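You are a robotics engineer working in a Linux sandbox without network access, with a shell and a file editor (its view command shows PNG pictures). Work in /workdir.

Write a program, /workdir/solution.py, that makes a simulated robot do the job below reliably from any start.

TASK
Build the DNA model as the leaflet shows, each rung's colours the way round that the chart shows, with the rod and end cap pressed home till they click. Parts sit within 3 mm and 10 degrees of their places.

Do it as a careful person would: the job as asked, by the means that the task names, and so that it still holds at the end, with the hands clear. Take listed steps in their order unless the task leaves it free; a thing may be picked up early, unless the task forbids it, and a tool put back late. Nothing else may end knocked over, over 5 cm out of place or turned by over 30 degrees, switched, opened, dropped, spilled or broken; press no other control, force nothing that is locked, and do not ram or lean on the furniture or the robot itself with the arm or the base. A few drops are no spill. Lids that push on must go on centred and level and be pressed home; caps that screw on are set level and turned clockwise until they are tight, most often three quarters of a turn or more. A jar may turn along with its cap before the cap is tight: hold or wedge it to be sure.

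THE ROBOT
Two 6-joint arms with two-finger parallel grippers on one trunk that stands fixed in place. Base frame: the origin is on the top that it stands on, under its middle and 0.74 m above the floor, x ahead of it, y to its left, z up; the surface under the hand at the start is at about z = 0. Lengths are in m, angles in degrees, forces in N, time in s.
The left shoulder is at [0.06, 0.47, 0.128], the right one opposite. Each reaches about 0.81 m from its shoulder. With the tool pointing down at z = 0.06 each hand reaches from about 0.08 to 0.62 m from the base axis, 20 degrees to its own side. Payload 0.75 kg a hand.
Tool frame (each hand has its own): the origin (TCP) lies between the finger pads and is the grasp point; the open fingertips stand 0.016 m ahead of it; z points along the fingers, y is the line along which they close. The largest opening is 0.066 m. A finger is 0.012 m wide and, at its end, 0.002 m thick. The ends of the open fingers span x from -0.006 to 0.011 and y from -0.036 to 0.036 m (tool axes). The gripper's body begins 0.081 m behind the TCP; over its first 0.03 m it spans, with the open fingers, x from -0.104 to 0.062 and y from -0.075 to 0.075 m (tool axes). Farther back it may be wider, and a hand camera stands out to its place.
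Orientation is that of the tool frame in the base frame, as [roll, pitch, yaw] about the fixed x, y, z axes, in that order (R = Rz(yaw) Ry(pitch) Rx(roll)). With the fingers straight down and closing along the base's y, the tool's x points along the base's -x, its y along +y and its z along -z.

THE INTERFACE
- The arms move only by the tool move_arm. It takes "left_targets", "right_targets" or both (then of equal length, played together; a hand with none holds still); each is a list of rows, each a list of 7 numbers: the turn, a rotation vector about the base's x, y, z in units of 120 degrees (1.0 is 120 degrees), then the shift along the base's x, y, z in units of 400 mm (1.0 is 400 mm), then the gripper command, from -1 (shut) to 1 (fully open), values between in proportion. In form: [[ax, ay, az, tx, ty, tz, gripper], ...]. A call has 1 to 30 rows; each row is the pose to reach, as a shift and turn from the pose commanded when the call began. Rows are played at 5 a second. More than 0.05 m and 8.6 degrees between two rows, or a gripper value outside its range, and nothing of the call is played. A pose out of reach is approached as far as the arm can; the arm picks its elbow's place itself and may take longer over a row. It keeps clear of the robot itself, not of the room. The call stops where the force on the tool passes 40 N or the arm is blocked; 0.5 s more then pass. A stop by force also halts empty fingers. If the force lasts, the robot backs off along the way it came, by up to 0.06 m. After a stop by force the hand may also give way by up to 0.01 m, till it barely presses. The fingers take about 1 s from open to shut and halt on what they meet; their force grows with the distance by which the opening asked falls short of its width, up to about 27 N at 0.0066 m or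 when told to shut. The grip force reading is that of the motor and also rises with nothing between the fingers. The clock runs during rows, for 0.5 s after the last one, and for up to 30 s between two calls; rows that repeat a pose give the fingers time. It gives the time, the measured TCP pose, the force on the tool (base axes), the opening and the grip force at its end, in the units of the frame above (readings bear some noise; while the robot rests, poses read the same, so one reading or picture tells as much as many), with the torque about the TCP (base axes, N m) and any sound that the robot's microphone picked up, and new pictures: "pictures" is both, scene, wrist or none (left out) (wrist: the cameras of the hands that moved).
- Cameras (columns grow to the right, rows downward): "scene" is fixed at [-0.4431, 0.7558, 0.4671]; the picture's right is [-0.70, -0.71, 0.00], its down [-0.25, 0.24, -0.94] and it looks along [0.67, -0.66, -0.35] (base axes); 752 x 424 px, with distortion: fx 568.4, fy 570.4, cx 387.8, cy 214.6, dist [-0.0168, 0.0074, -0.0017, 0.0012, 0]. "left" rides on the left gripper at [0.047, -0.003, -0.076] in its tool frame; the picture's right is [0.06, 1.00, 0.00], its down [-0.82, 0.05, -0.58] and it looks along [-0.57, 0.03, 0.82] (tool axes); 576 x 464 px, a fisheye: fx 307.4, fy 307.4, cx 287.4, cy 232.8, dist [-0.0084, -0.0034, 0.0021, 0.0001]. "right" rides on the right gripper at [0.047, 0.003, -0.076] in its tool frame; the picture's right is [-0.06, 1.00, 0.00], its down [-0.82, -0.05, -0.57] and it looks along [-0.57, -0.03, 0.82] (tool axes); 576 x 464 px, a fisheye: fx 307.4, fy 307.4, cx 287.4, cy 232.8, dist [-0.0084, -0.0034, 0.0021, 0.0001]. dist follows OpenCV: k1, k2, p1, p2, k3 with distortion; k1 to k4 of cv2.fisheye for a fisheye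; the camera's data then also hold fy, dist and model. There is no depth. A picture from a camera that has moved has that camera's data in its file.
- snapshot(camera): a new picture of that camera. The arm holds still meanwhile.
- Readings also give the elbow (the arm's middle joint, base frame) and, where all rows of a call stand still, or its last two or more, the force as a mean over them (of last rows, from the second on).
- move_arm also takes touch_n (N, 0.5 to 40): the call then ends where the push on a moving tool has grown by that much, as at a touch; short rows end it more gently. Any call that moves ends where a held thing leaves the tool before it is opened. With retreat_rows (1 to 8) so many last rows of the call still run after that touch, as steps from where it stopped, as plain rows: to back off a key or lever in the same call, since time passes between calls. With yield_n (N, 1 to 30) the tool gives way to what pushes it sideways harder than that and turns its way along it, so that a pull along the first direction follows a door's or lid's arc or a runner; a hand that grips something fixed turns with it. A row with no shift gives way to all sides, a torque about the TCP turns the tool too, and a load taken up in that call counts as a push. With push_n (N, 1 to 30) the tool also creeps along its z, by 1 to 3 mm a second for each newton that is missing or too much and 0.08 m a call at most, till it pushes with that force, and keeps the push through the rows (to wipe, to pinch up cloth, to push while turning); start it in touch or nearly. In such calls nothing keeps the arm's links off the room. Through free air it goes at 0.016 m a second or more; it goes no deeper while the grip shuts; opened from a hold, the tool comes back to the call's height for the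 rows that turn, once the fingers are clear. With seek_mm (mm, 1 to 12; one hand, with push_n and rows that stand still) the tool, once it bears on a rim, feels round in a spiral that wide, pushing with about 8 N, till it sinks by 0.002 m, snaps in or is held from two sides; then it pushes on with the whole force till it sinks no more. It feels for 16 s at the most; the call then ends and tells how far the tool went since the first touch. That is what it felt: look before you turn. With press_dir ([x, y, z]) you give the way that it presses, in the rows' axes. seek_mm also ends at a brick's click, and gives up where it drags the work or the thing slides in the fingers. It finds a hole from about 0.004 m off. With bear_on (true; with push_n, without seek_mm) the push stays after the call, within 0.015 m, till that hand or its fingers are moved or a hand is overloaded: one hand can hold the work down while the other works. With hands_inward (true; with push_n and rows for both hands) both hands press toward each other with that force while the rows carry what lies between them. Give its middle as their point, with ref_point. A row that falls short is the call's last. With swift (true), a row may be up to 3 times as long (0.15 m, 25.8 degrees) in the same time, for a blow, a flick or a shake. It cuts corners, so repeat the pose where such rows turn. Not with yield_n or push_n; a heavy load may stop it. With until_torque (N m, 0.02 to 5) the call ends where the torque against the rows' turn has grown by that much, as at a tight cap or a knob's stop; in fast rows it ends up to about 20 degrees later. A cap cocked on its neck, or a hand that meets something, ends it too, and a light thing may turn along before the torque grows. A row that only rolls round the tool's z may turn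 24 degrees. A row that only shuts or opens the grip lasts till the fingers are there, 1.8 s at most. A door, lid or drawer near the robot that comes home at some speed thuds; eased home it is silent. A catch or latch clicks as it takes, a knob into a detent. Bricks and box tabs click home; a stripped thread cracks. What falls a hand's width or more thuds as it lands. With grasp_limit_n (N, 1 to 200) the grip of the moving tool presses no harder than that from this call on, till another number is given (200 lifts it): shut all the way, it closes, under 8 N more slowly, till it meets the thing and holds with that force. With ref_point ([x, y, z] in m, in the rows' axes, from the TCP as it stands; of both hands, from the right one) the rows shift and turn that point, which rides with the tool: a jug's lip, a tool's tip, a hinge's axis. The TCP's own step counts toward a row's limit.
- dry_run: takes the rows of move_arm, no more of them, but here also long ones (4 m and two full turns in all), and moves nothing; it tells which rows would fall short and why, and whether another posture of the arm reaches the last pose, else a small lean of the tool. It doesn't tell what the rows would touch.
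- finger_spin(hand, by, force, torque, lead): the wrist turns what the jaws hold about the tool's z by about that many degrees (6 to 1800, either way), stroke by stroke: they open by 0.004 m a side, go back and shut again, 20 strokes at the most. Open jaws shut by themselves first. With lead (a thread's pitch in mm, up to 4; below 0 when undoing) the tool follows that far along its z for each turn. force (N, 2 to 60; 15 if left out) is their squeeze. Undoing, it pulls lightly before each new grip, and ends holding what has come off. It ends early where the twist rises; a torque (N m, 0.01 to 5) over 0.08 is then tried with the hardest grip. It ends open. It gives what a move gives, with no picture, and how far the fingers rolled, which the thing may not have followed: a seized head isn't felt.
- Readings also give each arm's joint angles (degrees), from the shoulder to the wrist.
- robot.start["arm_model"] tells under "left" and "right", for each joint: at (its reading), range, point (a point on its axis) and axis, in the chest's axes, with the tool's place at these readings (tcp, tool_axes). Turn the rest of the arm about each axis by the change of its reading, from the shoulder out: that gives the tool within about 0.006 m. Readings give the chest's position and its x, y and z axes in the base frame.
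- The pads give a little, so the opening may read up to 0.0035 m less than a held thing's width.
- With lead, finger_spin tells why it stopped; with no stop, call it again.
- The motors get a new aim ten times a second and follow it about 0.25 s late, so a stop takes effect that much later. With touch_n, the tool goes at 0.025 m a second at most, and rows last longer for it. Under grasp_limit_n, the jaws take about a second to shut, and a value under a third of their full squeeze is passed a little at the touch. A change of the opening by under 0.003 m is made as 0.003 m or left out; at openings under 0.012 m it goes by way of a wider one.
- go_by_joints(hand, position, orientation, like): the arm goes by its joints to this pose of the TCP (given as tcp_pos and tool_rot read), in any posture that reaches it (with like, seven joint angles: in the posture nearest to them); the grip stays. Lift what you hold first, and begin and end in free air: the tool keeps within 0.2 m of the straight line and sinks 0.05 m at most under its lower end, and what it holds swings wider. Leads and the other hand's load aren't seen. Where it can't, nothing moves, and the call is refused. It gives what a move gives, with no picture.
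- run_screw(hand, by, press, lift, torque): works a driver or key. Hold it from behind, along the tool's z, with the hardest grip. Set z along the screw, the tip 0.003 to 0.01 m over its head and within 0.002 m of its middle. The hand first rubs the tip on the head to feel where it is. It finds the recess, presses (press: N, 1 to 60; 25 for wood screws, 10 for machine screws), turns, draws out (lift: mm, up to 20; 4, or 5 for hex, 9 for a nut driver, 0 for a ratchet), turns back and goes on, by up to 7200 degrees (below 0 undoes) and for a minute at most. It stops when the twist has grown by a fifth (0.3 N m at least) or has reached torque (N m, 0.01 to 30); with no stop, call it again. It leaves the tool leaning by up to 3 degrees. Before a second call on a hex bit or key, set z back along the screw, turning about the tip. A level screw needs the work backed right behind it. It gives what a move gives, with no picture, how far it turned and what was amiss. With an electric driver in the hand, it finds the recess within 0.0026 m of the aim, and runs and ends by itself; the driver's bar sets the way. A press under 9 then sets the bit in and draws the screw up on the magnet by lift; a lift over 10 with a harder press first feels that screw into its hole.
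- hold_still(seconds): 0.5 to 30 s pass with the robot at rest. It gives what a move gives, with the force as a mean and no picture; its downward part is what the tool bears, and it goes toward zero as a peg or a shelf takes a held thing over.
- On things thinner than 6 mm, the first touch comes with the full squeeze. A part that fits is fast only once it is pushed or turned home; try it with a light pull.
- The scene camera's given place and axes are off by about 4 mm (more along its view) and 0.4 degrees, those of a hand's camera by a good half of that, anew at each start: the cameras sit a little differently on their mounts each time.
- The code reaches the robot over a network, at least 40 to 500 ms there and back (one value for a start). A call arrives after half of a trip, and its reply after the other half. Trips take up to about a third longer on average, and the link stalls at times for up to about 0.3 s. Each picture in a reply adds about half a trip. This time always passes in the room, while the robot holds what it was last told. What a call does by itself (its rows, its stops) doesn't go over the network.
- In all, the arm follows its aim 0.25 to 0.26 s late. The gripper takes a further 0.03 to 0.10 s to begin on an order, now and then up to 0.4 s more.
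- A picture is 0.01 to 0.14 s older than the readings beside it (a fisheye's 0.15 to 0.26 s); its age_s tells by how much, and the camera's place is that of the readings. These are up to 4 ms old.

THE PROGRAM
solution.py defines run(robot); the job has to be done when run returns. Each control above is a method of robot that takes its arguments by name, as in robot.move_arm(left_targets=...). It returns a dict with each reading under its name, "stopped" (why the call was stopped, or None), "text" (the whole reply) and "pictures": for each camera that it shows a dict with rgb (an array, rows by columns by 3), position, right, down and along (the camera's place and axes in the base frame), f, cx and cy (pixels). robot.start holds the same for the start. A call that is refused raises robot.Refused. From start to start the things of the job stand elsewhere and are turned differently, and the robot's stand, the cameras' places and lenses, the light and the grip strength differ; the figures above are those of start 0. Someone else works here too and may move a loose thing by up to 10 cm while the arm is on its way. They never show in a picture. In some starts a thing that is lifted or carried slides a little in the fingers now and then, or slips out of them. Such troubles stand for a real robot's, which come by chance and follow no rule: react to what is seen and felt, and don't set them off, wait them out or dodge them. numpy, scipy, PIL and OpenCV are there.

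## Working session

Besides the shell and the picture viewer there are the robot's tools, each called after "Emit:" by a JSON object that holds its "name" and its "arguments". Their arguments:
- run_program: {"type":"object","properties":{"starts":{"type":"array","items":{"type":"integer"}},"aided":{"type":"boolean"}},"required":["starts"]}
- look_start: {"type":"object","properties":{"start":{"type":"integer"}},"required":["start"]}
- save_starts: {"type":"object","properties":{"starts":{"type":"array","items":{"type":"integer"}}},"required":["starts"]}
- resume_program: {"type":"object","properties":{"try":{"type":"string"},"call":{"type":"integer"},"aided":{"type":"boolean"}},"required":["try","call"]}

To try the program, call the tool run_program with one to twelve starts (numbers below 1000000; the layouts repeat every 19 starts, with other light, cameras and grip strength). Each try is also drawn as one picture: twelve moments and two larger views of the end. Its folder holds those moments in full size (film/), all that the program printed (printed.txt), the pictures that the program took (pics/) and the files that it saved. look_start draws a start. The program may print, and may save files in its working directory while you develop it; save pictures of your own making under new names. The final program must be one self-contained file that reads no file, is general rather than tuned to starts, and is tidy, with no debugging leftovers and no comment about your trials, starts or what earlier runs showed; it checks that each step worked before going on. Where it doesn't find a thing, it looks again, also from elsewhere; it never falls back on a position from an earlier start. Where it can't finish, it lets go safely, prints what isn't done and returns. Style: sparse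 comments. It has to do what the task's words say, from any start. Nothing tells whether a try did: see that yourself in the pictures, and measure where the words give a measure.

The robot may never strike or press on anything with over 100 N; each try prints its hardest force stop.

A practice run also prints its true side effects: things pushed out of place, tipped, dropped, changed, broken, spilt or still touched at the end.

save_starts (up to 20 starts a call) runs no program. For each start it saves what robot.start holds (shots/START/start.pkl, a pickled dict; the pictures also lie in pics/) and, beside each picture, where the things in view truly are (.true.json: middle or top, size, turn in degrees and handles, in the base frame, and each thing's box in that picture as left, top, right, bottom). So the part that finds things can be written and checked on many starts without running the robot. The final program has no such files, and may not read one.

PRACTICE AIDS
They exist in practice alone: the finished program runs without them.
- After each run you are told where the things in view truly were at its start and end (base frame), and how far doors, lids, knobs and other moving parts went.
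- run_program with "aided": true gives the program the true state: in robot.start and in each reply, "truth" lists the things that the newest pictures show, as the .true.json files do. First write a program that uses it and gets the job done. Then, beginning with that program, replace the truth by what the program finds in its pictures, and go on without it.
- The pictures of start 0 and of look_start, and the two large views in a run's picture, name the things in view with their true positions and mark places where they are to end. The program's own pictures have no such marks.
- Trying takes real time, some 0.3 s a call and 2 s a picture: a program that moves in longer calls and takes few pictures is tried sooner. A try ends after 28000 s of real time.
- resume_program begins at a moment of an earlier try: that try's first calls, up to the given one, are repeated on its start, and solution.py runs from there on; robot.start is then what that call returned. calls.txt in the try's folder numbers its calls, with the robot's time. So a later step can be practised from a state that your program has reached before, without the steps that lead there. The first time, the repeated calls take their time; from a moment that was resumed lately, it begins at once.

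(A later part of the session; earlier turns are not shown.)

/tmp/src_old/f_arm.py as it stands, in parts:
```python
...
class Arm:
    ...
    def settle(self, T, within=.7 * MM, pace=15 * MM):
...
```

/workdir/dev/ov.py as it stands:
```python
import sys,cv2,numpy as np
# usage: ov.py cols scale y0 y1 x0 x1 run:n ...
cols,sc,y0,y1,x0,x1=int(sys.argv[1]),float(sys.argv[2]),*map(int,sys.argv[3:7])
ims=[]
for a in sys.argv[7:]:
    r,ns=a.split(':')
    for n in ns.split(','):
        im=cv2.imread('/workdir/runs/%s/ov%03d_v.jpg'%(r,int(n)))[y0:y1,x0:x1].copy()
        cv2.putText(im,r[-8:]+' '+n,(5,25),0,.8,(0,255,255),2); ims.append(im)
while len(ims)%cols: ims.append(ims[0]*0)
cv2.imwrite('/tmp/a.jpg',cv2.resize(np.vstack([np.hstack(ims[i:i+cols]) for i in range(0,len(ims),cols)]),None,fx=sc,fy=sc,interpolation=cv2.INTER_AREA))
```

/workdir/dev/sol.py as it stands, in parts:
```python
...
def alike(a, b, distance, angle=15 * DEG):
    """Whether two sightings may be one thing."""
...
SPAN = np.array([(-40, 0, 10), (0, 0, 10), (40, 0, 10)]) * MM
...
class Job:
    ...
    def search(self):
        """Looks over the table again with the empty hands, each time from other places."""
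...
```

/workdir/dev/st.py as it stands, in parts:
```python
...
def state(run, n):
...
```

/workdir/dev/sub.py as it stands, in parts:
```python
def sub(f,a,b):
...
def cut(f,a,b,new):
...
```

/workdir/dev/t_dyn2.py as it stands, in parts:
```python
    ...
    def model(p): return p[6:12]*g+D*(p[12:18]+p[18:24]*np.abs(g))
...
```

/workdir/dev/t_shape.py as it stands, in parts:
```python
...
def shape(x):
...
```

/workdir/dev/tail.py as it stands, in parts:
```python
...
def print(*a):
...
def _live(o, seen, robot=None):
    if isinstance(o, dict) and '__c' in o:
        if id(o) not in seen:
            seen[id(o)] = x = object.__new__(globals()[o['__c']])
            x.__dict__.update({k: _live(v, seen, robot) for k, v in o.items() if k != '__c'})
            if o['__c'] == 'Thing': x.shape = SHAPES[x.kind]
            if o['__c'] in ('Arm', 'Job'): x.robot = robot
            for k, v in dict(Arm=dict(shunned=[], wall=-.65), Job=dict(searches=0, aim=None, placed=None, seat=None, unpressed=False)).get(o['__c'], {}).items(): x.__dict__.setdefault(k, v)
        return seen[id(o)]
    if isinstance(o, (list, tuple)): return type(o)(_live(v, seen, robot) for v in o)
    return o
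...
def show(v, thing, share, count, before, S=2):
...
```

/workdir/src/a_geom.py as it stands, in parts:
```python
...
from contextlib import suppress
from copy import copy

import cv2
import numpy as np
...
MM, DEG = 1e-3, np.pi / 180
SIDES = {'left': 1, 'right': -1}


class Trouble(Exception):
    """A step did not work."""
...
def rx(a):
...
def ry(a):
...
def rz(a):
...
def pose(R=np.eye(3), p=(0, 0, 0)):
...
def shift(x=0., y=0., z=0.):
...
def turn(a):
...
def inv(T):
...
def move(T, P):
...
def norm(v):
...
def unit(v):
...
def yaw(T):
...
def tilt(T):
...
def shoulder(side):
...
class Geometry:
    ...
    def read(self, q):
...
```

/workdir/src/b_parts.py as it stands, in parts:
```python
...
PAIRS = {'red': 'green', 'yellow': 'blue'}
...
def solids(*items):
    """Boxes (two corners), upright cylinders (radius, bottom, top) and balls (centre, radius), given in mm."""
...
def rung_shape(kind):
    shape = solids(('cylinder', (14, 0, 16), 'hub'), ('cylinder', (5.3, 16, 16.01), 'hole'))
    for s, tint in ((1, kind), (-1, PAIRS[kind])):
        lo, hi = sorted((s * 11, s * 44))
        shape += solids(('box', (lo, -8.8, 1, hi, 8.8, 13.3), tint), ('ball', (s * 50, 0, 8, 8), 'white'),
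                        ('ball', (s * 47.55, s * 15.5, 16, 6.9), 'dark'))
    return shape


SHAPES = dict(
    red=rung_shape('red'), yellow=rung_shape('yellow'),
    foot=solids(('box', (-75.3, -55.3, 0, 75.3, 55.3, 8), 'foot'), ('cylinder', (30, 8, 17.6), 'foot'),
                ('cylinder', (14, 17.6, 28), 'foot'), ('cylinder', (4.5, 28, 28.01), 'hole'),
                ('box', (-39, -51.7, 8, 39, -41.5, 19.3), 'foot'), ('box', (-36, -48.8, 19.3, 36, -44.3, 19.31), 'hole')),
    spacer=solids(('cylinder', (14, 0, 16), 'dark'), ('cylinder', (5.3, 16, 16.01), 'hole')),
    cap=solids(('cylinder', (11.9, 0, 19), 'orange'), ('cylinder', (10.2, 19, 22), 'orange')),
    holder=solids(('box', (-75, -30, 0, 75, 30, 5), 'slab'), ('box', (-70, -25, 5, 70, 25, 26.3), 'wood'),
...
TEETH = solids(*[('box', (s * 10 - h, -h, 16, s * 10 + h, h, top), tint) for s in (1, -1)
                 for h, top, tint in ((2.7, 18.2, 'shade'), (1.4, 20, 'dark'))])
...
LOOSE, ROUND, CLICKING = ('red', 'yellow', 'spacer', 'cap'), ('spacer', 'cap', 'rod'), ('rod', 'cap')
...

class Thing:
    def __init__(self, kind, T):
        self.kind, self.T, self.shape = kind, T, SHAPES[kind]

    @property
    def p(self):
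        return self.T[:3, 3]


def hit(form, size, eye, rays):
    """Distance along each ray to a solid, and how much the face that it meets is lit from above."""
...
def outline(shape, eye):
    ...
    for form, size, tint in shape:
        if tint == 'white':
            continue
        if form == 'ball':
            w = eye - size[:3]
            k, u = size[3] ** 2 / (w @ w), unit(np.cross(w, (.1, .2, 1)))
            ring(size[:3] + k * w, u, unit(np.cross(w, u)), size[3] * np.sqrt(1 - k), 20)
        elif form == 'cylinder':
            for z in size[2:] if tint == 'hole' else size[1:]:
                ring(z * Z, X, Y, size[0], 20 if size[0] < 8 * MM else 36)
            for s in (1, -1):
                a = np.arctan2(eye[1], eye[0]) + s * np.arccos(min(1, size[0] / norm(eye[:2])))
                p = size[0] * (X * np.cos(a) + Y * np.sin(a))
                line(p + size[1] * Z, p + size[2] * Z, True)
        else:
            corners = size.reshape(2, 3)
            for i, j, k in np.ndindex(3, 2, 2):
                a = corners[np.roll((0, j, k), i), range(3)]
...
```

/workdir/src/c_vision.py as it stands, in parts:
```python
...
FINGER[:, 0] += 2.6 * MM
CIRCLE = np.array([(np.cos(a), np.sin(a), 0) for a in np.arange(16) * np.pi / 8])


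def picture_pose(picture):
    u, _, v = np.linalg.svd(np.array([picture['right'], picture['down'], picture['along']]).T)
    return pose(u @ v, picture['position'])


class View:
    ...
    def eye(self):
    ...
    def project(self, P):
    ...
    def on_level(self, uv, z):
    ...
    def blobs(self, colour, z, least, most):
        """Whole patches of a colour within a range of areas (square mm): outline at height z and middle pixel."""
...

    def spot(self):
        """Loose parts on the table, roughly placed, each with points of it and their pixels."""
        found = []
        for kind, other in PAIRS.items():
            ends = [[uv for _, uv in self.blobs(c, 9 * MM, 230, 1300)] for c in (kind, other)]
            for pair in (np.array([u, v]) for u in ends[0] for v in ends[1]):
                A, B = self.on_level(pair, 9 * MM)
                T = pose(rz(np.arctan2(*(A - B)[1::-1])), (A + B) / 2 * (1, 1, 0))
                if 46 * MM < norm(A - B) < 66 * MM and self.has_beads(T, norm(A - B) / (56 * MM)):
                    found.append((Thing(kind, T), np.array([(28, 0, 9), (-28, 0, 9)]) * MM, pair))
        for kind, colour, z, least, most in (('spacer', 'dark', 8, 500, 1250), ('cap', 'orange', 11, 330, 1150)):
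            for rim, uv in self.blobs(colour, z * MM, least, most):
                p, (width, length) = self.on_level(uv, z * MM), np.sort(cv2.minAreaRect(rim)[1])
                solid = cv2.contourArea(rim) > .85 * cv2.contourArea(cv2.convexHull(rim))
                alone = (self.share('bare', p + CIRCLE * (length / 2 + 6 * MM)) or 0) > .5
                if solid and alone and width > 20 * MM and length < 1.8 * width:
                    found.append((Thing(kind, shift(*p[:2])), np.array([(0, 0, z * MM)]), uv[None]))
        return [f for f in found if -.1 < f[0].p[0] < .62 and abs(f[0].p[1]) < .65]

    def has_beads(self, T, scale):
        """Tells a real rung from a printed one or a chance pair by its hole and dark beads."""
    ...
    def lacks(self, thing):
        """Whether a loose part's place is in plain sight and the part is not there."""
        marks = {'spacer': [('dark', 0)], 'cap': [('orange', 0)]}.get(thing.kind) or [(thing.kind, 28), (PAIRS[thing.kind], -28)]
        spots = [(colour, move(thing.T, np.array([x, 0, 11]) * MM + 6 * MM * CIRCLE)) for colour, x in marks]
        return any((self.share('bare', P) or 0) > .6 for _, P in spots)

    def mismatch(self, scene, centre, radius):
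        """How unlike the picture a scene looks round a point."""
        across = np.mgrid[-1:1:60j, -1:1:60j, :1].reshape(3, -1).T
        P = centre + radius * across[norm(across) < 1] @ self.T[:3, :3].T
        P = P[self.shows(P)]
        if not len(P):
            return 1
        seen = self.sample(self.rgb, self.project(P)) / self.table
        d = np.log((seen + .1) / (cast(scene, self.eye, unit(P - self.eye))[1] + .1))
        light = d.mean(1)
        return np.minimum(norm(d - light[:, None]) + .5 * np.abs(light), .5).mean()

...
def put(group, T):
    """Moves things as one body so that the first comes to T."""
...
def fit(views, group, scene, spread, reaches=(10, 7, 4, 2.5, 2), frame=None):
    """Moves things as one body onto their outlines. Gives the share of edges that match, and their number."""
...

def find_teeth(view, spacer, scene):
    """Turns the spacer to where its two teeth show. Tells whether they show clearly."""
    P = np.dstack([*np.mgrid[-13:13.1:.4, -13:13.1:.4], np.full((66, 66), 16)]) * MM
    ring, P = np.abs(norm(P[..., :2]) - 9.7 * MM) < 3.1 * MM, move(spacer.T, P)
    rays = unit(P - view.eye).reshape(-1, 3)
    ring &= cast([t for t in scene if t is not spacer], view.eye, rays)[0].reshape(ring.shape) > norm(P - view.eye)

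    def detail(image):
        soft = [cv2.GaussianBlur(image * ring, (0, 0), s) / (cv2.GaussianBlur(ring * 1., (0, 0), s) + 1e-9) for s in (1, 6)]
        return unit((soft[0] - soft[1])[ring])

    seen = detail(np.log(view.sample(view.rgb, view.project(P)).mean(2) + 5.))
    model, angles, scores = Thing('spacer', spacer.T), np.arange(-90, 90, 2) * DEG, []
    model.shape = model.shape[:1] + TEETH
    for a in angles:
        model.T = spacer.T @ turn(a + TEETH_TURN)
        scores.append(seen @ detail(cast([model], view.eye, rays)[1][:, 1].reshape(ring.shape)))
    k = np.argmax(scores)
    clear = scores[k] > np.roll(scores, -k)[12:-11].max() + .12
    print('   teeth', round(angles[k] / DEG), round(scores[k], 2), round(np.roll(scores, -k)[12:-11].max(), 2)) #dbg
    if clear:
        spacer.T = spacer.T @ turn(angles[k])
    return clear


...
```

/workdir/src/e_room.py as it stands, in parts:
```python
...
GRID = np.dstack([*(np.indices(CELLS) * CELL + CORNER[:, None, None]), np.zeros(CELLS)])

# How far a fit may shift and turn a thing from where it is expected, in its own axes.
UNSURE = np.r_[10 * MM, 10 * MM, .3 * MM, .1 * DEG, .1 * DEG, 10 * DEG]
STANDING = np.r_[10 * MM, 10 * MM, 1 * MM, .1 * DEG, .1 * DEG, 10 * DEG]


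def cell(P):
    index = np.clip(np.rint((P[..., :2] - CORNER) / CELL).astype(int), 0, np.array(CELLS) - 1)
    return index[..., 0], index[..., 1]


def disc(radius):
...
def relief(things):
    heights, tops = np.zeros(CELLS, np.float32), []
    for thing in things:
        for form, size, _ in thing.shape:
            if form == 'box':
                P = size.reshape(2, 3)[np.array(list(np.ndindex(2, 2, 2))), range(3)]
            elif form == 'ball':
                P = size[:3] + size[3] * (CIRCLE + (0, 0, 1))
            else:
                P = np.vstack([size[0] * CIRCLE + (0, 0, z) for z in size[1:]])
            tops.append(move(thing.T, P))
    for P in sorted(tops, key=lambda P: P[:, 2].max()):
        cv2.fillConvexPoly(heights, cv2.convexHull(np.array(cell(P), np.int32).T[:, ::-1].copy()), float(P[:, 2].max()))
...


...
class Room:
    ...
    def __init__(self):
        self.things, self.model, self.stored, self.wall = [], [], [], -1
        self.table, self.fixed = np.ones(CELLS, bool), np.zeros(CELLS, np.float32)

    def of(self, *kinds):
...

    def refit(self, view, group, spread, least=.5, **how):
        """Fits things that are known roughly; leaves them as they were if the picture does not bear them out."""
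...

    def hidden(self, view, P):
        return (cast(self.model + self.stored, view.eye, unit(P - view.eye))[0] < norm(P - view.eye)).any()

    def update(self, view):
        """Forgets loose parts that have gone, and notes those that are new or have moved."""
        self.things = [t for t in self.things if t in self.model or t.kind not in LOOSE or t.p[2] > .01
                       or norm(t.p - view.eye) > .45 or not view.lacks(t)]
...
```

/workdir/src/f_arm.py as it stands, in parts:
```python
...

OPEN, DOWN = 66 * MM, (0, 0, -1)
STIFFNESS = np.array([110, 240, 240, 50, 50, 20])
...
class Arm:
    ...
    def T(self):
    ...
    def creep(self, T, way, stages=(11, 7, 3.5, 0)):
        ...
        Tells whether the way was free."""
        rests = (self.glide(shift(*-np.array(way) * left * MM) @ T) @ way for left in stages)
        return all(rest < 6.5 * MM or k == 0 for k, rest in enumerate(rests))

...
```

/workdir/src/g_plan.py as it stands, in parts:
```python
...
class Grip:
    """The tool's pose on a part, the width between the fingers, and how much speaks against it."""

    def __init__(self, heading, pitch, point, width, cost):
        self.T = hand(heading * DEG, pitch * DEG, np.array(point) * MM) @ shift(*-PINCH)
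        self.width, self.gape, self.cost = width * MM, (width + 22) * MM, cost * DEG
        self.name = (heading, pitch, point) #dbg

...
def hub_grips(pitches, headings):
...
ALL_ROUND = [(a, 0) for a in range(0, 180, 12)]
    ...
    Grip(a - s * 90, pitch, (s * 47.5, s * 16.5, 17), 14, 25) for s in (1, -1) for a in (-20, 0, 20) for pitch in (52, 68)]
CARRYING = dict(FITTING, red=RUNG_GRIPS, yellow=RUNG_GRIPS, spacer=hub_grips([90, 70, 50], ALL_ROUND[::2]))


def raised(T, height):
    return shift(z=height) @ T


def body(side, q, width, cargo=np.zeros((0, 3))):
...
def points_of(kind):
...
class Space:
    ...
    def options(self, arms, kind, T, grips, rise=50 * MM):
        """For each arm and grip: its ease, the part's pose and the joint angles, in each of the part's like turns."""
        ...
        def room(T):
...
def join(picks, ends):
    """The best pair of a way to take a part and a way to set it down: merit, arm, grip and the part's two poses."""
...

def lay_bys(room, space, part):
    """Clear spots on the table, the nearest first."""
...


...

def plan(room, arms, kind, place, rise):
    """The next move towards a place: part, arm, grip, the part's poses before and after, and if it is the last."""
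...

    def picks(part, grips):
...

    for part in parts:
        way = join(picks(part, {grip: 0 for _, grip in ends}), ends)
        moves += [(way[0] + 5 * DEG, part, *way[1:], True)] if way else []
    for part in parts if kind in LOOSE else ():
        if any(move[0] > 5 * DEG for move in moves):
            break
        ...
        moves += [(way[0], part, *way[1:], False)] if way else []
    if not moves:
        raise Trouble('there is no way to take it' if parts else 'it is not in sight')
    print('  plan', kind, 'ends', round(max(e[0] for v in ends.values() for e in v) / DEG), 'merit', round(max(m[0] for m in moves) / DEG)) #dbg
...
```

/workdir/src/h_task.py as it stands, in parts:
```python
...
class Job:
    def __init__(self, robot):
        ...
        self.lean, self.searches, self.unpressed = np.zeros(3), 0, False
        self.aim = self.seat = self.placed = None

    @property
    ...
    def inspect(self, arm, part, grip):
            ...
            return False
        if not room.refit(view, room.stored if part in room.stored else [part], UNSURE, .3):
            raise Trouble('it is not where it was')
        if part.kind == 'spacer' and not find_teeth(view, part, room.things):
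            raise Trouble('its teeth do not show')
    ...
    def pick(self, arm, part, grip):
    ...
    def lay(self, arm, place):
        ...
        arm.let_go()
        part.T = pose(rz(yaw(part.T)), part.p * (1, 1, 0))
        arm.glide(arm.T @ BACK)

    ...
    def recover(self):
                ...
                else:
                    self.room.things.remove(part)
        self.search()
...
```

```bash
cd /workdir/runs; cat > ../dev/shares.py <<'E'
import sys,re,glob,collections,numpy as np
D=collections.defaultdict(list)
for f in sum((glob.glob('/workdir/runs/%s/log.txt'%a) for a in sys.argv[1:]),[]):
    L=[l for l in open(f) if 'glide' not in l and 'moved' not in l and ' new ' not in l]
    for i,l in enumerate(L[:-1]):
        m=re.search(r'(\d+) fit (\w+) share ([\d.]+) (\d+)',l)
        if m:
            nx=L[i+1].split()[0]; k=m[2].replace('yellow','red')
            ctx='hold' if nx=='HOLD' else 'seat' if nx=='THERE' else 'foot' if k=='foot' else 'insp' if nx in('opening','teeth','plan','TROUBLE') else 'try'
            D[ctx,k].append((float(m[3]),int(m[4]),f.split('/')[-2][-2:]+':'+m[1]))
for k,v in sorted(D.items()):
    v.sort(); print(k,len(v),'med %.2f'%v[len(v)//2][0],'mincount',min(x[1] for x in v),v[:4])
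E
python ../dev/shares.py '02[67]*'; f(){ grep -vE "glide" $1/log.txt | grep -B$3 -A$4 -m1 "$2" | cut -c1-170; echo; }; f 027_start35 "LOST" 12 14;  f 027_start37 "LOST" 12 10
```

```text
('foot', 'foot') 342 med 0.77 mincount 52 [(0.49, 159, '30:492'), (0.52, 165, '33:197'), (0.55, 182, '28:187'), (0.55, 226, '30:521')]
('hold', 'cap') 20 med 0.88 mincount 13 [(0.64, 18, '34:537'), (0.65, 13, '30:629'), (0.66, 19, '34:546'), (0.68, 13, '36:662')]
('hold', 'plate') 19 med 0.92 mincount 16 [(0.62, 21, '21:61'), (0.72, 44, '34:62'), (0.74, 23, '26:61'), (0.76, 47, '35:62')]
('hold', 'red') 247 med 0.89 mincount 78 [(0.7, 88, '34:238'), (0.73, 85, '19:226'), (0.73, 104, '29:497'), (0.74, 84, '34:391')]
('hold', 'rod') 19 med 0.75 mincount 16 [(0.33, 16, '32:81'), (0.56, 27, '19:84'), (0.56, 27, '34:85'), (0.66, 33, '20:81')]
('hold', 'spacer') 24 med 0.60 mincount 22 [(0.44, 23, '30:146'), (0.46, 22, '30:129'), (0.46, 24, '29:115'), (0.46, 25, '29:133')]
('insp', 'cap') 21 med 0.67 mincount 12 [(0.33, 12, '35:513'), (0.36, 13, '34:529'), (0.42, 15, '24:597'), (0.42, 15, '37:564')]
('insp', 'holder') 36 med 0.74 mincount 49 [(0.44, 84, '35:74'), (0.48, 81, '28:86'), (0.49, 93, '25:74'), (0.49, 97, '37:77')]
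('insp', 'red') 294 med 0.69 mincount 76 [(0.39, 79, '32:357'), (0.43, 76, '24:490'), (0.45, 90, '26:444'), (0.47, 96, '25:459')]
('insp', 'spacer') 44 med 0.87 mincount 43 [(0.75, 57, '20:103'), (0.75, 57, '37:108'), (0.77, 43, '27:101'), (0.78, 60, '25:105')]
('seat', 'cap') 18 med 0.87 mincount 19 [(0.71, 24, '19:551'), (0.79, 19, '24:619'), (0.8, 37, '30:642'), (0.81, 22, '37:587')]
('seat', 'plate') 18 med 0.99 mincount 40 [(0.64, 50, '27:71'), (0.8, 65, '28:84'), (0.94, 84, '32:71'), (0.97, 67, '33:75')]
('seat', 'red') 217 med 0.82 mincount 34 [(0.21, 34, '34:403'), (0.22, 35, '19:391'), (0.61, 85, '35:397'), (0.65, 74, '28:399')]
('seat', 'rod') 18 med 0.62 mincount 32 [(0.35, 34, '32:97'), (0.37, 32, '19:99'), (0.42, 35, '37:101'), (0.45, 41, '34:100')]
('seat', 'spacer') 24 med 0.85 mincount 35 [(0.69, 38, '27:144'), (0.7, 35, '35:140'), (0.77, 41, '21:139'), (0.77, 47, '28:138')]
('try', 'red') 24 med 0.26 mincount 27 [(0.17, 27, '34:403'), (0.19, 34, '34:403'), (0.2, 30, '34:403'), (0.2, 32, '34:403')]
right_moment: [0.03, 0.0, -0.03]
right_grip_width: 0.05
right_gripper_force: 0.1
right_joint angles: [10.1, -19.3, 0.0, 92.6, 1.7, 109.0, 10.3]
right_elbow: [0.018, -0.478, 0.4311]
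left joints allow a turn about the tool's z of: [30.0, -310.0]
chest position: [0.0, -0.0001, 0.128]
chest axes: [[1.0, 0.0, 0.0], [0.0, 1.0, 0.0], [0.0, 0.0, 1.0]]
heard: thud
stopped in row 9 (left hand): the held thing left the tool; the commanded pose is now the measured one
  TROUBLE cap stopped in row 9 (left hand): the held thing left the tool; the commanded pose is now the measured one
TRUE foot [0.195, 0.036] -88 | nam:z11,a0,t0,d46 bla:z30,a324,t0,d0 red:z46,a0,t0,d0 red:z62,a216,t0,d0 yel:z78,a74,t0,d0 yel:z94,a290,t0,d0 yel:z109,a326,t0,d0 cen:z12,a
  LOST cap [0.273 0.261 0.178] 0.0
locate foot 0.4
   new cap [ 0.274  0.26  -0.   ] 0.8 59 
  SEARCH [('cap', 0.27, 0.26)]
  plan cap ends 15 merit 15
  move cap left (0, 75, (0, 0, 15)) [ 0.274  0.26  -0.   ] [0.199 0.039 0.241] True
   546 fit cap share 0.81 29 [-0.2  0.  -0.1  0.  -0.   0. ]
   opening 0.023 [ 0.2 -0.4  0.5  0.1  0.2  0.2]
   top [2.5  1.25] 0.46 0.28 49
   554 fit cap share 0.91 29 [-0.4 -0.1 -1.1  0.1  0.2 -0. ]
   HOLD cap True [ 0.8 -0.1 -0.4 -0.1  0.4 -0. ]
   SINK cap [-0.5 -0.4 -0.1]
   SINK cap [-0.5 -0.1  4.7]
   press 3 [-0.1  0.1 -0.2] [-0.  -0.1 -0.1] [-0.9  2.9  7.1] lead [ 0.04  1.05  0.47  0.06  0.3  -0.06] tq [0.  1.4 1.  0.1 0.2 0. ] False
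   press 6 [-0.1  0.1 -0.3] [-0.1  0.1 -0. ] [ 0.3  0.3 11.4] lead [-0.03  1.41  0.66  0.36  0.54 -0.13] tq [0.  2.7 2.1 0.2 0.3 0. ] False

right_wrist_force: [0.0, 0.1, -0.5]
right_moment: [0.0, -0.01, -0.03]
right_grip_width: 0.0499
right_gripper_force: 0.1
right_joint angles: [12.6, -18.7, 0.0, 91.8, -2.9, 107.2, 10.7]
right_elbow: [0.021, -0.479, 0.431]
left joints allow a turn about the tool's z of: [280.0, -60.0]
chest position: [-0.0, -0.0001, 0.1279]
chest axes: [[1.0, 0.0, 0.0], [0.0, 1.0, 0.0], [0.0, 0.0, 1.0]]
stopped in row 8 (left hand): the held thing left the tool; the commanded pose is now the measured one
  TROUBLE red stopped in row 8 (left hand): the held thing left the tool; the commanded pose is now the measured one
TRUE foot [0.256, -0.023] 107 | nam:z11,a179,t0,d47 bla:z30,a142,t0,d0 red:z46,a359,t0,d0 red:z62,a215,t0,d1 yel:z78,a72,t0,d1 yel:z94,a288,t0,d1 yel:z110,a324,t0,d1 cen:
  LOST red [0.305 0.161 0.129] 0.0
locate foot 0.5
  ways [(0.7430939226519337, 1345), (0.4552071668533035, 813)]
   new red [0.274 0.151 0.   ] 0.75 150 
  SEARCH [('cap', 0.42, 0.02), ('red', 0.27, 0.15), ('red', 0.28, -0.35), ('yellow', 0.42, -0.12), ('yellow', 0.43, -0.31)]
  plan red ends 15 merit 7
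  move red left (184, 75, (0, 0, 12.5)) [0.274 0.151 0.   ] [0.244 0.16  0.   ] False
   386 fit red share 0.64 101 [ 1.2  1.2 -0.1  0.   0.  -0.1]
   opening 0.0269 [-0.5  0.1  1.6  0.   0.   0.1]
  plan red ends 15 merit 16
  move red right (191, 48, (0, 0, 12.5)) [0.244 0.16  0.   ] [ 0.259 -0.024  0.174] True
```

```bash
cd /workdir/runs; grep -E "^ +(403) fit|THERE red|CHECK red" 027_start34/log.txt | grep -A16 "403 fit foot" | cut -c1-100; python ../dev/ov.py 4 .5 100 800 200 1000 027_start34:403,529 027_start19:391 027_start35:513,74 026_start32:357,97 026_start24:490
```

```text
   403 fit foot share 0.69 259 [-1.4  0.6 -1.1  0.2 -0.  -0.2]
   403 fit red share 0.44 50 [-0.7  0.6  0.   0.   2.4 -1.8]
   403 fit red share 0.31 38 [-0.3  0.3  0.1 -0.2  1.9 15.3]
   403 fit red share 0.34 33 [ -0.    0.3  -0.1  -0.4   0.6 -10.6]
   403 fit red share 0.24 33 [-0.1  0.6 -0.   0.6  0.8 23.3]
   403 fit red share 0.28 31 [  0.    0.2  -0.3  -0.8  -0.4 -24.2]
   403 fit red share 0.21 30 [ 0.2  0.7 -0.1  0.1 -0.5 37.1]
   403 fit red share 0.31 34 [  0.    0.3  -0.3  -0.2  -0.2 -35.1]
   403 fit red share 0.20 32 [-0.3  0.3  0.1 -0.2  1.5 56.6]
   403 fit red share 0.22 34 [ -0.3   0.5  -1.4  -0.1  -1.  -59.5]
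   403 fit red share 0.19 34 [-0.4  0.4 -0.5 -0.1  0.7 69.6]
   403 fit red share 0.17 27 [  0.1   0.2  -1.2   0.   -1.5 -72. ]
   403 fit red share 0.20 30 [-0.1  0.4 -0.5 -0.3  0.5 86. ]
   403 fit red share 0.21 34 [ -0.1   0.2  -0.4  -0.7  -0.5 -94.5]
   THERE red 0.267 0.291
   CHECK red [-0.7  0.6  0.   0.   2.4 -1.8] False
   THERE red 0.192 0.23
```

View /tmp/a.jpg

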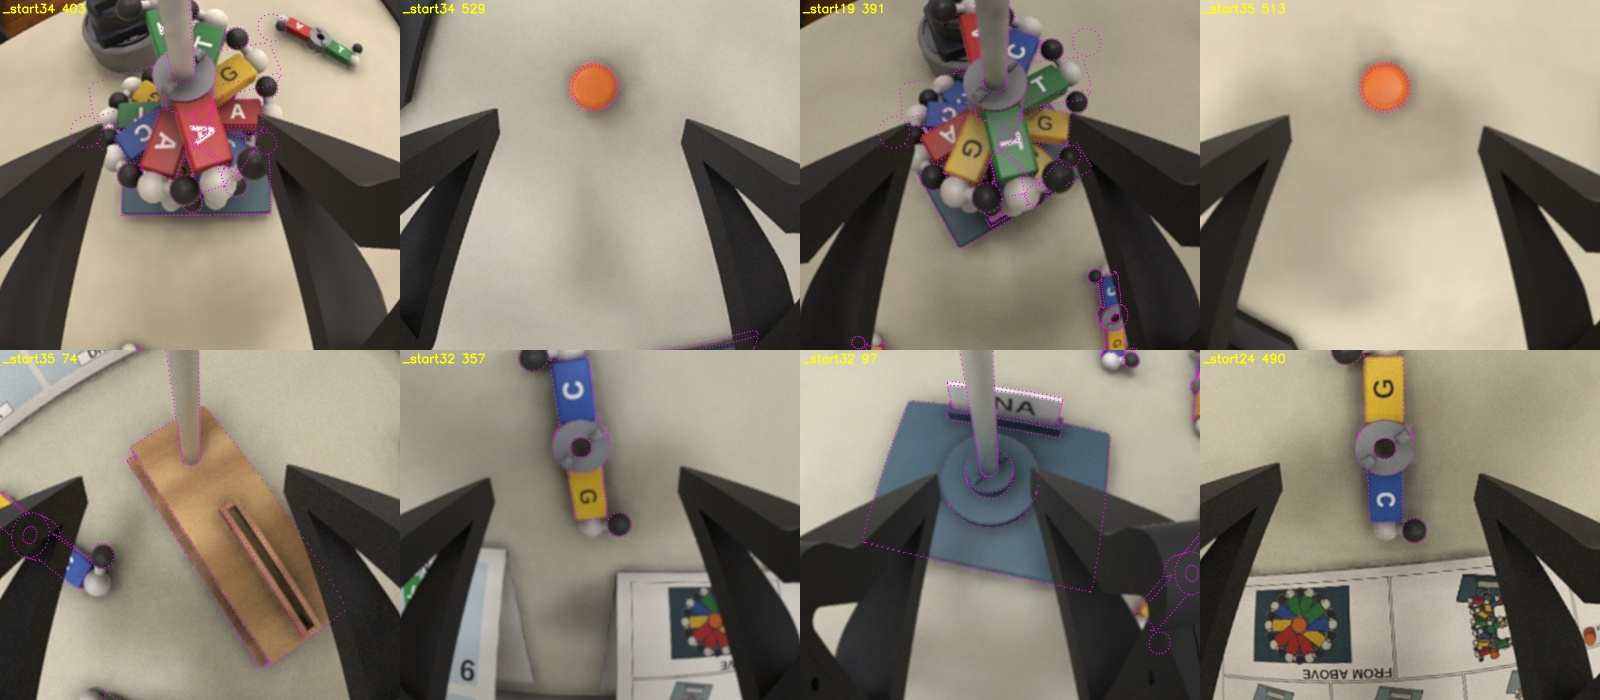

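```bash
cd /workdir; cp -r src /tmp/src_027; mkdir -p bak; cp -r src bak/src_027; cd dev; python - <<'E'
from sub import *
# parts
sub('b_parts.py',"""shape = solids(('cylinder', (14, 0, 16), 'hub'), ('cylinder', (5.3, 16, 16.01), 'hole'))""","""shape = solids(('cylinder', (14, 0, 16), 'hub'), ('cylinder', (5.3, -.01, 16.01), 'hole'))""")
sub('b_parts.py',"""('cylinder', (4.5, 28, 28.01), 'hole')""","""('cylinder', (4.5, 12, 28.01), 'hole')""")
sub('b_parts.py',"""spacer=solids(('cylinder', (14, 0, 16), 'dark'), ('cylinder', (5.3, 16, 16.01), 'hole')),
    cap=solids(('cylinder', (11.9, 0, 19), 'orange'), ('cylinder', (10.2, 19, 22), 'orange')),""","""spacer=solids(('cylinder', (14, 0, 16), 'dark'), ('cylinder', (5.3, -.01, 16.01), 'hole')),
    cap=solids(('cylinder', (5, -.01, 12), 'hole'), ('cylinder', (11.9, 0, 19), 'orange'),
               ('cylinder', (10.2, 19, 22), 'orange')),""")
sub('b_parts.py',"""            for z in size[2:] if tint == 'hole' else size[1:]:
""","""            for z in size[1:]:
""")
sub('b_parts.py',"""

class Thing:
    def __init__(self, kind, T):
        self.kind, self.T, self.shape = kind, T, SHAPES[kind]

    @property
    def p(self):
        return self.T[:3, 3]
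""","""
# The ways a loose part can rest. A rung that is let go while it leans on one end settles upright.
MIDDLE, UPRIGHT = np.array([0, 0, 9 * MM]), np.eye(4)
LYING, OVERTURNED = (shift(z=13 * MM) @ pose(R) @ shift(*-MIDDLE) for R in (ry(np.pi / 2), rx(np.pi)))
LEANING = [shift(s * .05, 0, .008) @ pose(ry(s * 50 * DEG)) @ shift(-s * .05, 0, -.008) for s in (1, -1)]


class Thing:
    def __init__(self, kind, T):
        self.kind, self.T, self.shape, self.fallen = kind, T, SHAPES[kind], False

    @property
    def p(self):
        return self.T[:3, 3]

    @property
    def middle(self):
        return move(self.T, MIDDLE)

    def move_to(self, T):
        \"\"\"Takes a new pose, in which a round part keeps its spin.\"\"\"
        self.T = T @ turn(yaw(inv(T) @ self.T)) if self.kind in ROUND else T

    def marks(self):
        \"\"\"Rings of points within a loose part, each with its colour.\"\"\"
        ends = [(self.kind, 28), (PAIRS[self.kind], -28)] if self.kind in PAIRS else [(self.shape[-1][2], 0)]
        return [(tint, move(self.T, (x * MM, 0, 2 * MM) + MIDDLE) + 6 * MM * CIRCLE) for tint, x in ends]
""")
sub('b_parts.py',"""spacer=solids(('cylinder', (14, 0, 16), 'dark'), ('cylinder', (5.3, -.01, 16.01), 'hole')),""","""spacer=solids(('cylinder', (5.3, -.01, 16.01), 'hole'), ('cylinder', (14, 0, 16), 'dark')),""")
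sub('c_vision.py',"model.shape = model.shape[:1] + TEETH","model.shape = model.shape[1:] + TEETH")
sub('c_vision.py',"""CIRCLE = np.array([(np.cos(a), np.sin(a), 0) for a in np.arange(16) * np.pi / 8])
""","")
sub('a_geom.py',"""SIDES = {'left': 1, 'right': -1}
""","""SIDES = {'left': 1, 'right': -1}
CIRCLE = np.array([(np.cos(a), np.sin(a), 0) for a in np.arange(16) * np.pi / 8])
""")
cut('c_vision.py',"        marks = {'spacer': [('dark', 0)]","    def mismatch","""        return any((self.share('bare', P) or 0) > .6 for _, P in thing.marks())

    def bears_out(self, thing):
        \"\"\"Whether a loose part's colours show where they should.\"\"\"
        shares = [self.share(tint, P) for tint, P in thing.marks()]
        return min((share for share in shares if share is not None), default=0) > .3

""")
sub('c_vision.py',"def spot(self):","def spot(self, lost=()):")
sub('c_vision.py',"""and self.has_beads(T, norm(A - B) / (56 * MM)):""","""and (kind in lost or self.has_beads(T, norm(A - B) / (56 * MM))):""")
sub('c_vision.py',"""            for rim, uv in self.blobs(colour, z * MM, least, most):""","""            for rim, uv in self.blobs(colour, z * MM, least * (.75 if kind in lost else 1), most):""")
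sub('c_vision.py',"""if solid and alone and width > 20 * MM and length < 1.8 * width:""","""if kind in lost or solid and alone and width > 20 * MM and length < 1.8 * width:""")
sub('c_vision.py',"""def find_teeth(view""","""def settle(view, part, scene):
    \"\"\"Finds which way up a fallen part lies, and how it leans. Gives the share of edges that match, and their number.\"\"\"
    others, uv, trials = [t for t in scene if t is not part], view.project(part.middle), []
    rests = [UPRIGHT, OVERTURNED] + [turn(a * DEG) @ LYING for a in range(0, 360, 30) if part.kind in ROUND]
    for rest in rests:
        middle = view.on_level(uv, move(rest, MIDDLE)[2])
        trial = Thing(part.kind, pose(rz(yaw(part.T)), middle * (1, 1, 0)) @ rest)
        frame = pose(trial.T[:3, :3], middle)
        quality = fit([view], [trial], others, ANY_WAY, frame=frame)
        trials.append((view.mismatch(others + [trial], part.middle, .06 if part.kind in PAIRS else .025), quality, trial))
    print('   settle', part.kind, [(round(t[0], 3), round(t[1][0], 2), round(tilt(t[2].T) / DEG)) for t in trials]) #dbg
    _, quality, best = min(trials, key=lambda trial: trial[0])
    if tilt(best.T) > 50 * DEG:
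        axis = best.T[:3, 2] * (1, 1, 0) if tilt(best.T) < 135 * DEG else DOWN
        R = Rotation.align_vectors([unit(np.array(axis))], [best.T[:3, 2]])[0].as_matrix()
        best.T = pose(R @ best.T[:3, :3], best.middle) @ shift(*-MIDDLE)
    part.move_to(best.T)
    return quality


def find_teeth(view""")
sub('c_vision.py',"""

def picture_pose""","""
# How far a fit may shift and turn a thing from where it is expected, in its own axes.
UNSURE = np.r_[10 * MM, 10 * MM, .3 * MM, .1 * DEG, .1 * DEG, 10 * DEG]
STANDING = np.r_[10 * MM, 10 * MM, 1 * MM, .1 * DEG, .1 * DEG, 10 * DEG]
ANY_WAY = np.r_[4 * MM, 4 * MM, 2 * MM, 8 * DEG, 8 * DEG, 10 * DEG]


def picture_pose""")
cut('e_room.py',"\n# How far a fit may shift","\n\ndef cell","")
sub('f_arm.py',"OPEN, DOWN = 66 * MM, (0, 0, -1)","OPEN = 66 * MM")
sub('a_geom.py',"""SIDES = {'left': 1, 'right': -1}
""","""SIDES, DOWN = {'left': 1, 'right': -1}, np.array([0, 0, -1])
""")
sub('c_vision.py',"[unit(np.array(axis))]","[unit(axis)]")
sub('f_arm.py',"shift(*-np.array(way) * left * MM)","shift(*-way * left * MM)")
# room
sub('e_room.py',"""                P = size[:3] + size[3] * (CIRCLE + (0, 0, 1))""","""                P = size[:3] + size[3] * (CIRCLE - DOWN) @ thing.T[:3, :3]""")
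sub('e_room.py',"self.things, self.model, self.stored, self.wall = [], [], [], -1","self.things, self.model, self.stored, self.lost, self.wall = [], [], [], [], -1")
cut('e_room.py',"    def refit(self","    def hidden","""    def refit(self, view, group, spread, least=.4, **how):
        \"\"\"Fits things that are known roughly; leaves them as they were if the picture does not bear them out.\"\"\"
        before = group[0].T
        share, count = fit([view], group, self.things, spread, **how)
        show(view, group[0], share, count, before) #dbg
        if share < least or count < 8:
            put(group, before)
        return share >= least and count >= 8

    def confirm(self, view, part):
        \"\"\"Finds a part from close by. A loose one that is not there is forgotten.\"\"\"
        if part in self.stored:
            return self.refit(view, self.stored, UNSURE, .3)
        seen = settle(view, part, self.things)[0] > .25 if part.fallen else self.refit(view, [part], UNSURE, .2)
        if part.fallen: show(view, part, 0, 0, part.T) #dbg
        print('   MARKS', part.kind, [view.share(*m) for m in part.marks()]) #dbg
        if not (seen and view.bears_out(part)):
            self.forget(part, part.fallen)
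        return part in self.things

    def forget(self, part, fallen):
        self.things.remove(part)
        self.lost += [part.kind] * fallen

""")
cut('e_room.py',"        self.things = [t for t in self.things if t in self.model or t.kind not in LOOSE",None,"""        about = [t for t in self.of(*LOOSE) if t.middle[2] < 35 * MM]
        for thing in about:
            if norm(thing.p - view.eye) < .45 and view.lacks(thing):
                self.forget(thing, thing.fallen)
        for thing, _, _ in view.spot(self.lost):
            if not self.table[cell(thing.p)] or norm(thing.p - view.eye) > .48 or self.hidden(view, move(thing.T, SPAN / 3)):
                continue
            if any(alike(thing, known, 5 * MM, 5 * DEG) for known in self.things):
                continue
            same = [t for t in self.of(*LOOSE) if t.middle[2] < 35 * MM and norm(t.middle - thing.middle) < 22 * MM]
            others = [t for t in self.things if t not in same]
            thing.fallen = same[0].fallen if same else thing.kind in self.lost
            share, count = settle(view, thing, others) if thing.fallen else fit([view], [thing], others, UNSURE, (6, 3, 2))
            if share > .6 and count > 20:
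                print('   new' if not same else '   moved', thing.kind, thing.p.round(3), round(share, 2), count, round(tilt(thing.T) / DEG)) #dbg
                if same and same[0].kind == thing.kind:
                    same[0].move_to(thing.T)
                else:
                    self.things = others + [thing]
""")
# planner
sub('g_plan.py',"""    def __init__(self, heading, pitch, point, width, cost):""","""    def __init__(self, heading, pitch, point, width, cost, play=22):""")
sub('g_plan.py',"(width + 22) * MM","(width + play) * MM")
sub('g_plan.py',"""spacer=hub_grips([90, 70, 50], ALL_ROUND[::2]))
""","""spacer=hub_grips([90, 70, 50], ALL_ROUND[::2]))
# A fallen part is taken aslant, so that the hand can swing over to the other side.
ASLANT = [pitch + a for pitch in (45, 135, 225, 315) for a in (-6, 6)]
BY_THE_END = [Grip(90 - s * 90, pitch, (s * 27, 0, 5), 17.6, 0, 38) for s in (1, -1) for pitch in (224, 228)]
TURNING = dict(red=BY_THE_END, yellow=BY_THE_END, cap=[Grip(0, pitch, (0, 0, 10), 24, 0) for pitch in ASLANT],
               spacer=[Grip(a, pitch, (0, 0, 8), 28, 0) for pitch in ASLANT for a in range(0, 180, 15)])
""")
cut('g_plan.py',"def lay_bys(","def plan(",'''def lay_bys(room, space, part, rest, holds, headings):
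    """Poses of a part on clear spots of the table, the nearest first, with the arm and grip that they face."""
    clear = cv2.erode(np.uint8(room.table & (space.wide == 0)), disc(16 * MM))[::8, ::8]
    spots, points = GRID[::8, ::8][clear > 0], points_of(part.kind)
    for spot in spots[np.argsort(norm(spots - part.p) + .5 * np.abs(spots[:, 1]))]:
        for arm, grip in holds:
            radial = np.arctan2(*(spot - shoulder(arm.side))[1::-1]) - np.arctan2(*(rest @ grip.T)[1::-1, 2])
            for heading in headings:
                S = pose(rz(radial + heading * DEG), spot) @ rest
                under = cell(move(S, points))
                if not space.wide[under].any() and room.table[under].all():
                    yield arm, grip, S


def relay(room, space, part, picks, ends):
    """The best way to lay a part down so that it can be taken again as one of the ends needs."""
    wanted = sorted(ends, key=lambda key: key[1].cost - max(end[0] for end in ends[key]))
    wanted = [key for arm in {key[0] for key in ends} for key in [k for k in wanted if k[0] is arm][:2]]
    best = None
    for arm, grip, S in lay_bys(room, space, part, UPRIGHT, wanted, (0, 25, -25, 50, -50)) if picks else ():
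        again = join(space.options([arm], part.kind, S, [grip]), ends)
        if not again or best and again[0] <= best[0]:
            continue
        downs = {}
        for carrier, hold in picks:
            downs.update(space.options([carrier], part.kind, S, [hold]))
        first = join(picks, downs)
        if first and (not best or min(first[0], again[0]) > best[0]):
            best = (min(first[0], again[0]), *first[1:])
            if best[0] > 7 * DEG:
                break
    return best


def set_down(room, space, part, picks):
    """A way to lay a part down as nearly upright as it can be."""
    for rest in [LYING] if part.kind == 'rod' else [UPRIGHT] + (LEANING if part.kind in PAIRS else [LYING]):
        holds = [key for key in picks if (rest @ key[1].T)[2, 2] < (.2 if part.kind in PAIRS else -.55)]
        holds.sort(key=lambda key: -max(pick[0] for pick in picks[key]))
        ways = (join(picks, space.options([arm], part.kind, S, [grip]))
                for arm, grip, S in lay_bys(room, space, part, rest, holds[:3], range(0, 360, 45)))
        best = max(islice(filter(None, ways), 30), key=lambda way: way[0], default=None)
        if best:
            return best


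''')
sub('a_geom.py',"from copy import copy\n","from copy import copy\nfrom itertools import islice\n")
sub('g_plan.py',"""    for part in parts:
        way = join(""","""    upright = [part for part in parts if holder or tilt(part.T) < 50 * DEG]
    for part in upright:
        way = join(""")
sub('g_plan.py',"""    for part in parts if kind in LOOSE else ():
        if any(""","""    for part in upright if kind in LOOSE else ():
        if any(""")
sub('g_plan.py',"""    if not moves:
        raise""","""    for part in parts if kind in LOOSE and not moves else ():
        way = set_down(room, spaces[part], part, picks(part, TURNING[kind]))
        moves += [(way[0], part, *way[1:], False)] if way else []
    if not moves:
        raise""")
# task
sub('h_task.py',"""        if not room.refit(view, room.stored if part in room.stored else [part], UNSURE, .3):
            raise Trouble('it is not where it was')
        if part.kind == 'spacer' and not find_teeth""","""        if not room.confirm(view, part):
            raise Trouble('it is not where it was')
        if part.kind == 'spacer' and tilt(part.T) < 50 * DEG and not find_teeth""")
sub('h_task.py',"""        part.T = pose(rz(yaw(part.T)), part.p * (1, 1, 0))
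""","""        if tilt(place) < 60 * DEG:
            part.T = pose(rz(yaw(part.T)), part.p * (1, 1, 0))
""")
sub('h_task.py',"""            self.placed = None
            room.things.remove(part)""","""            self.placed = None
            room.forget(part, True)""")
sub('h_task.py',"""                    self.room.things.remove(part)""","""                    self.room.forget(part, True)""")
s=open('tail.py').read()
s=s.replace("dict(Arm=dict(shunned=[], wall=-.65),","dict(Thing=dict(fallen=False), Room=dict(lost=[]), Arm=dict(shunned=[], wall=-.65),")
open('tail.py','w').write(s)
E
./build.sh; grep -E "FALLEN" ../runs/025_start1[468]/log.txt ../runs/025_start3/log.txt | cut -c1-260 | grep -i rung
```

```text
../runs/025_start14/log.txt:FALLEN {'name': 'red and green rung', 'centre': [0.158, -0.157, 0.011], 'size': [0.116, 0.045, 0.023], 'yaw': 33.0, 'tilt': 164, 'foot_top_z': [-0.01, 0.033]}
../runs/025_start16/log.txt:FALLEN {'name': 'yellow and blue rung', 'centre': [0.273, -0.015, 0.011], 'size': [0.116, 0.045, 0.023], 'yaw': -114.0, 'tilt': 164, 'foot_top_z': [-0.01, 0.033]}
../runs/025_start16/log.txt:FALLEN {'name': 'red and green rung', 'centre': [0.255, -0.231, 0.016], 'size': [0.116, 0.045, 0.023], 'yaw': -171.0, 'tilt': 16, 'foot_top_z': [-0.006, 0.039]}
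../runs/025_start18/log.txt:FALLEN {'name': 'yellow and blue rung', 'centre': [0.308, 0.212, 0.011], 'size': [0.116, 0.045, 0.023], 'yaw': -10.0, 'tilt': 164, 'foot_top_z': [-0.01, 0.033]}
../runs/025_start18/log.txt:FALLEN {'name': 'red and green rung', 'centre': [0.28, 0.056, 0.019], 'size': [0.116, 0.045, 0.023], 'yaw': 16.0, 'tilt': 173, 'foot_top_z': [0.002, 0.037]}
../runs/025_start3/log.txt:FALLEN {'name': 'red and green rung', 'centre': [0.368, 0.297, 0.011], 'size': [0.116, 0.045, 0.023], 'yaw': 152.0, 'tilt': 164, 'foot_top_z': [-0.01, 0.033]}
```

```bash
cd /workdir/dev; cat > t_fall.py <<'E'
from st import *
import builtins,os,st,time
P=builtins.print; st.print=lambda *a:None; st.show=lambda *a:None
for run in sys.argv[1:]:
    ns=[int(os.path.basename(f)[2:5]) for f in sorted(glob.glob('/workdir/runs/%s/st*.pkl'%run))]
    L=open('/workdir/runs/%s/log.txt'%run).read()
    ns=[int(n) for n in re.findall(r'(\d+) fit foot share 0.00',L)]
    fallen=[eval(l[7:]) for l in L.split('\n') if l.startswith('FALLEN') and 'rung' in l]
    room=None
    for n in ns:
        job,arm,v,tr=state(run,n)
        if room is None: room=job.room; room.lost=['red','yellow','cap','spacer']; P(run,[(t['name'][:3],t['centre'],t['yaw'],t['tilt']) for t in fallen]); known=list(room.things)
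        t0=time.time(); old={id(t):t.T for t in room.things}; room.update(v)
        for t in room.things:
            if t.fallen and (id(t) not in old or old[id(t)] is not t.T): P('  ',n,'%.1fs'%(time.time()-t0),'d%.2f'%norm(t.p-v.eye),t.kind,(t.middle*1000).round(),round(yaw(t.T)/DEG),round(tilt(t.T)/DEG))
        for t in room.things:
            if t.fallen and norm(t.p-v.eye)<.2:
                q=settle(v,t,room.things); P('     close',n,t.kind,(t.middle*1000).round(),round(yaw(t.T)/DEG),round(tilt(t.T)/DEG),np.round(q,2),v.bears_out(t))
    P(' count',{k:len(room.of(k)) for k in LOOSE})
E
python t_fall.py 025_start3 025_start14 025_start16 025_start18
```

```text
025_start3 [('red', [0.368, 0.297, 0.011], 152.0, 164)]
   176 0.5s d0.45 yellow [353. -32.   9.] -122 1
   178 0.6s d0.44 red [224. 351.  10.] 88 3
   178 0.6s d0.44 yellow [399. 123.   9.] 130 1
   191 0.9s d0.42 red [ 273. -291.    9.] 94 1
   197 0.5s d0.45 spacer [402. 104.  14.] -30 90
     close 200 red [224. 351.   9.] 88 0 [0. 0.] False
   202 0.8s d0.26 spacer [403. 122.  15.] 49 90
     close 202 red [224. 351.   9.] 88 0 [0. 0.] False
     close 205 red [ 276. -291.    9.] 96 5 [ 0.74 17.  ] False
   207 0.9s d0.25 spacer [ 529. -345.    3.] 0 23
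     close 207 red [ 274. -291.   11.] 94 2 [ 0.65 92.  ] True
     close 209 red [ 273. -291.    9.] 94 0 [0. 0.] False
   211 0.9s d0.21 spacer [ 531. -247.    2.] 0 36
     close 211 red [ 273. -291.    9.] 94 0 [0. 0.] False
 count {'red': 5, 'yellow': 4, 'spacer': 3, 'cap': 1}
025_start14 [('red', [0.158, -0.157, 0.011], 33.0, 164)]
   160 0.8s d0.45 red [230. 375.   9.] 66 2
   160 0.8s d0.46 yellow [220. -89.   9.] -21 4
   162 0.4s d0.48 red [284. 173.   8.] 75 1
   169 0.4s d0.44 yellow [ 330. -220.    9.] -65 2
   169 0.4s d0.45 spacer [ 359. -185.   17.] -29 90
   171 0.1s d0.39 yellow [ 330. -221.   10.] -64 3<string>:84: RuntimeWarning: invalid value encountered in arccos
Traceback (most recent call last):
  File "/workdir/dev/t_fall.py", line 13, in <module>
    t0=time.time(); old={id(t):t.T for t in room.things}; room.update(v)
                                                          ~~~~~~~~~~~^^^
  File "<string>", line 948, in update
ValueError: cannot convert float NaN to integer
```

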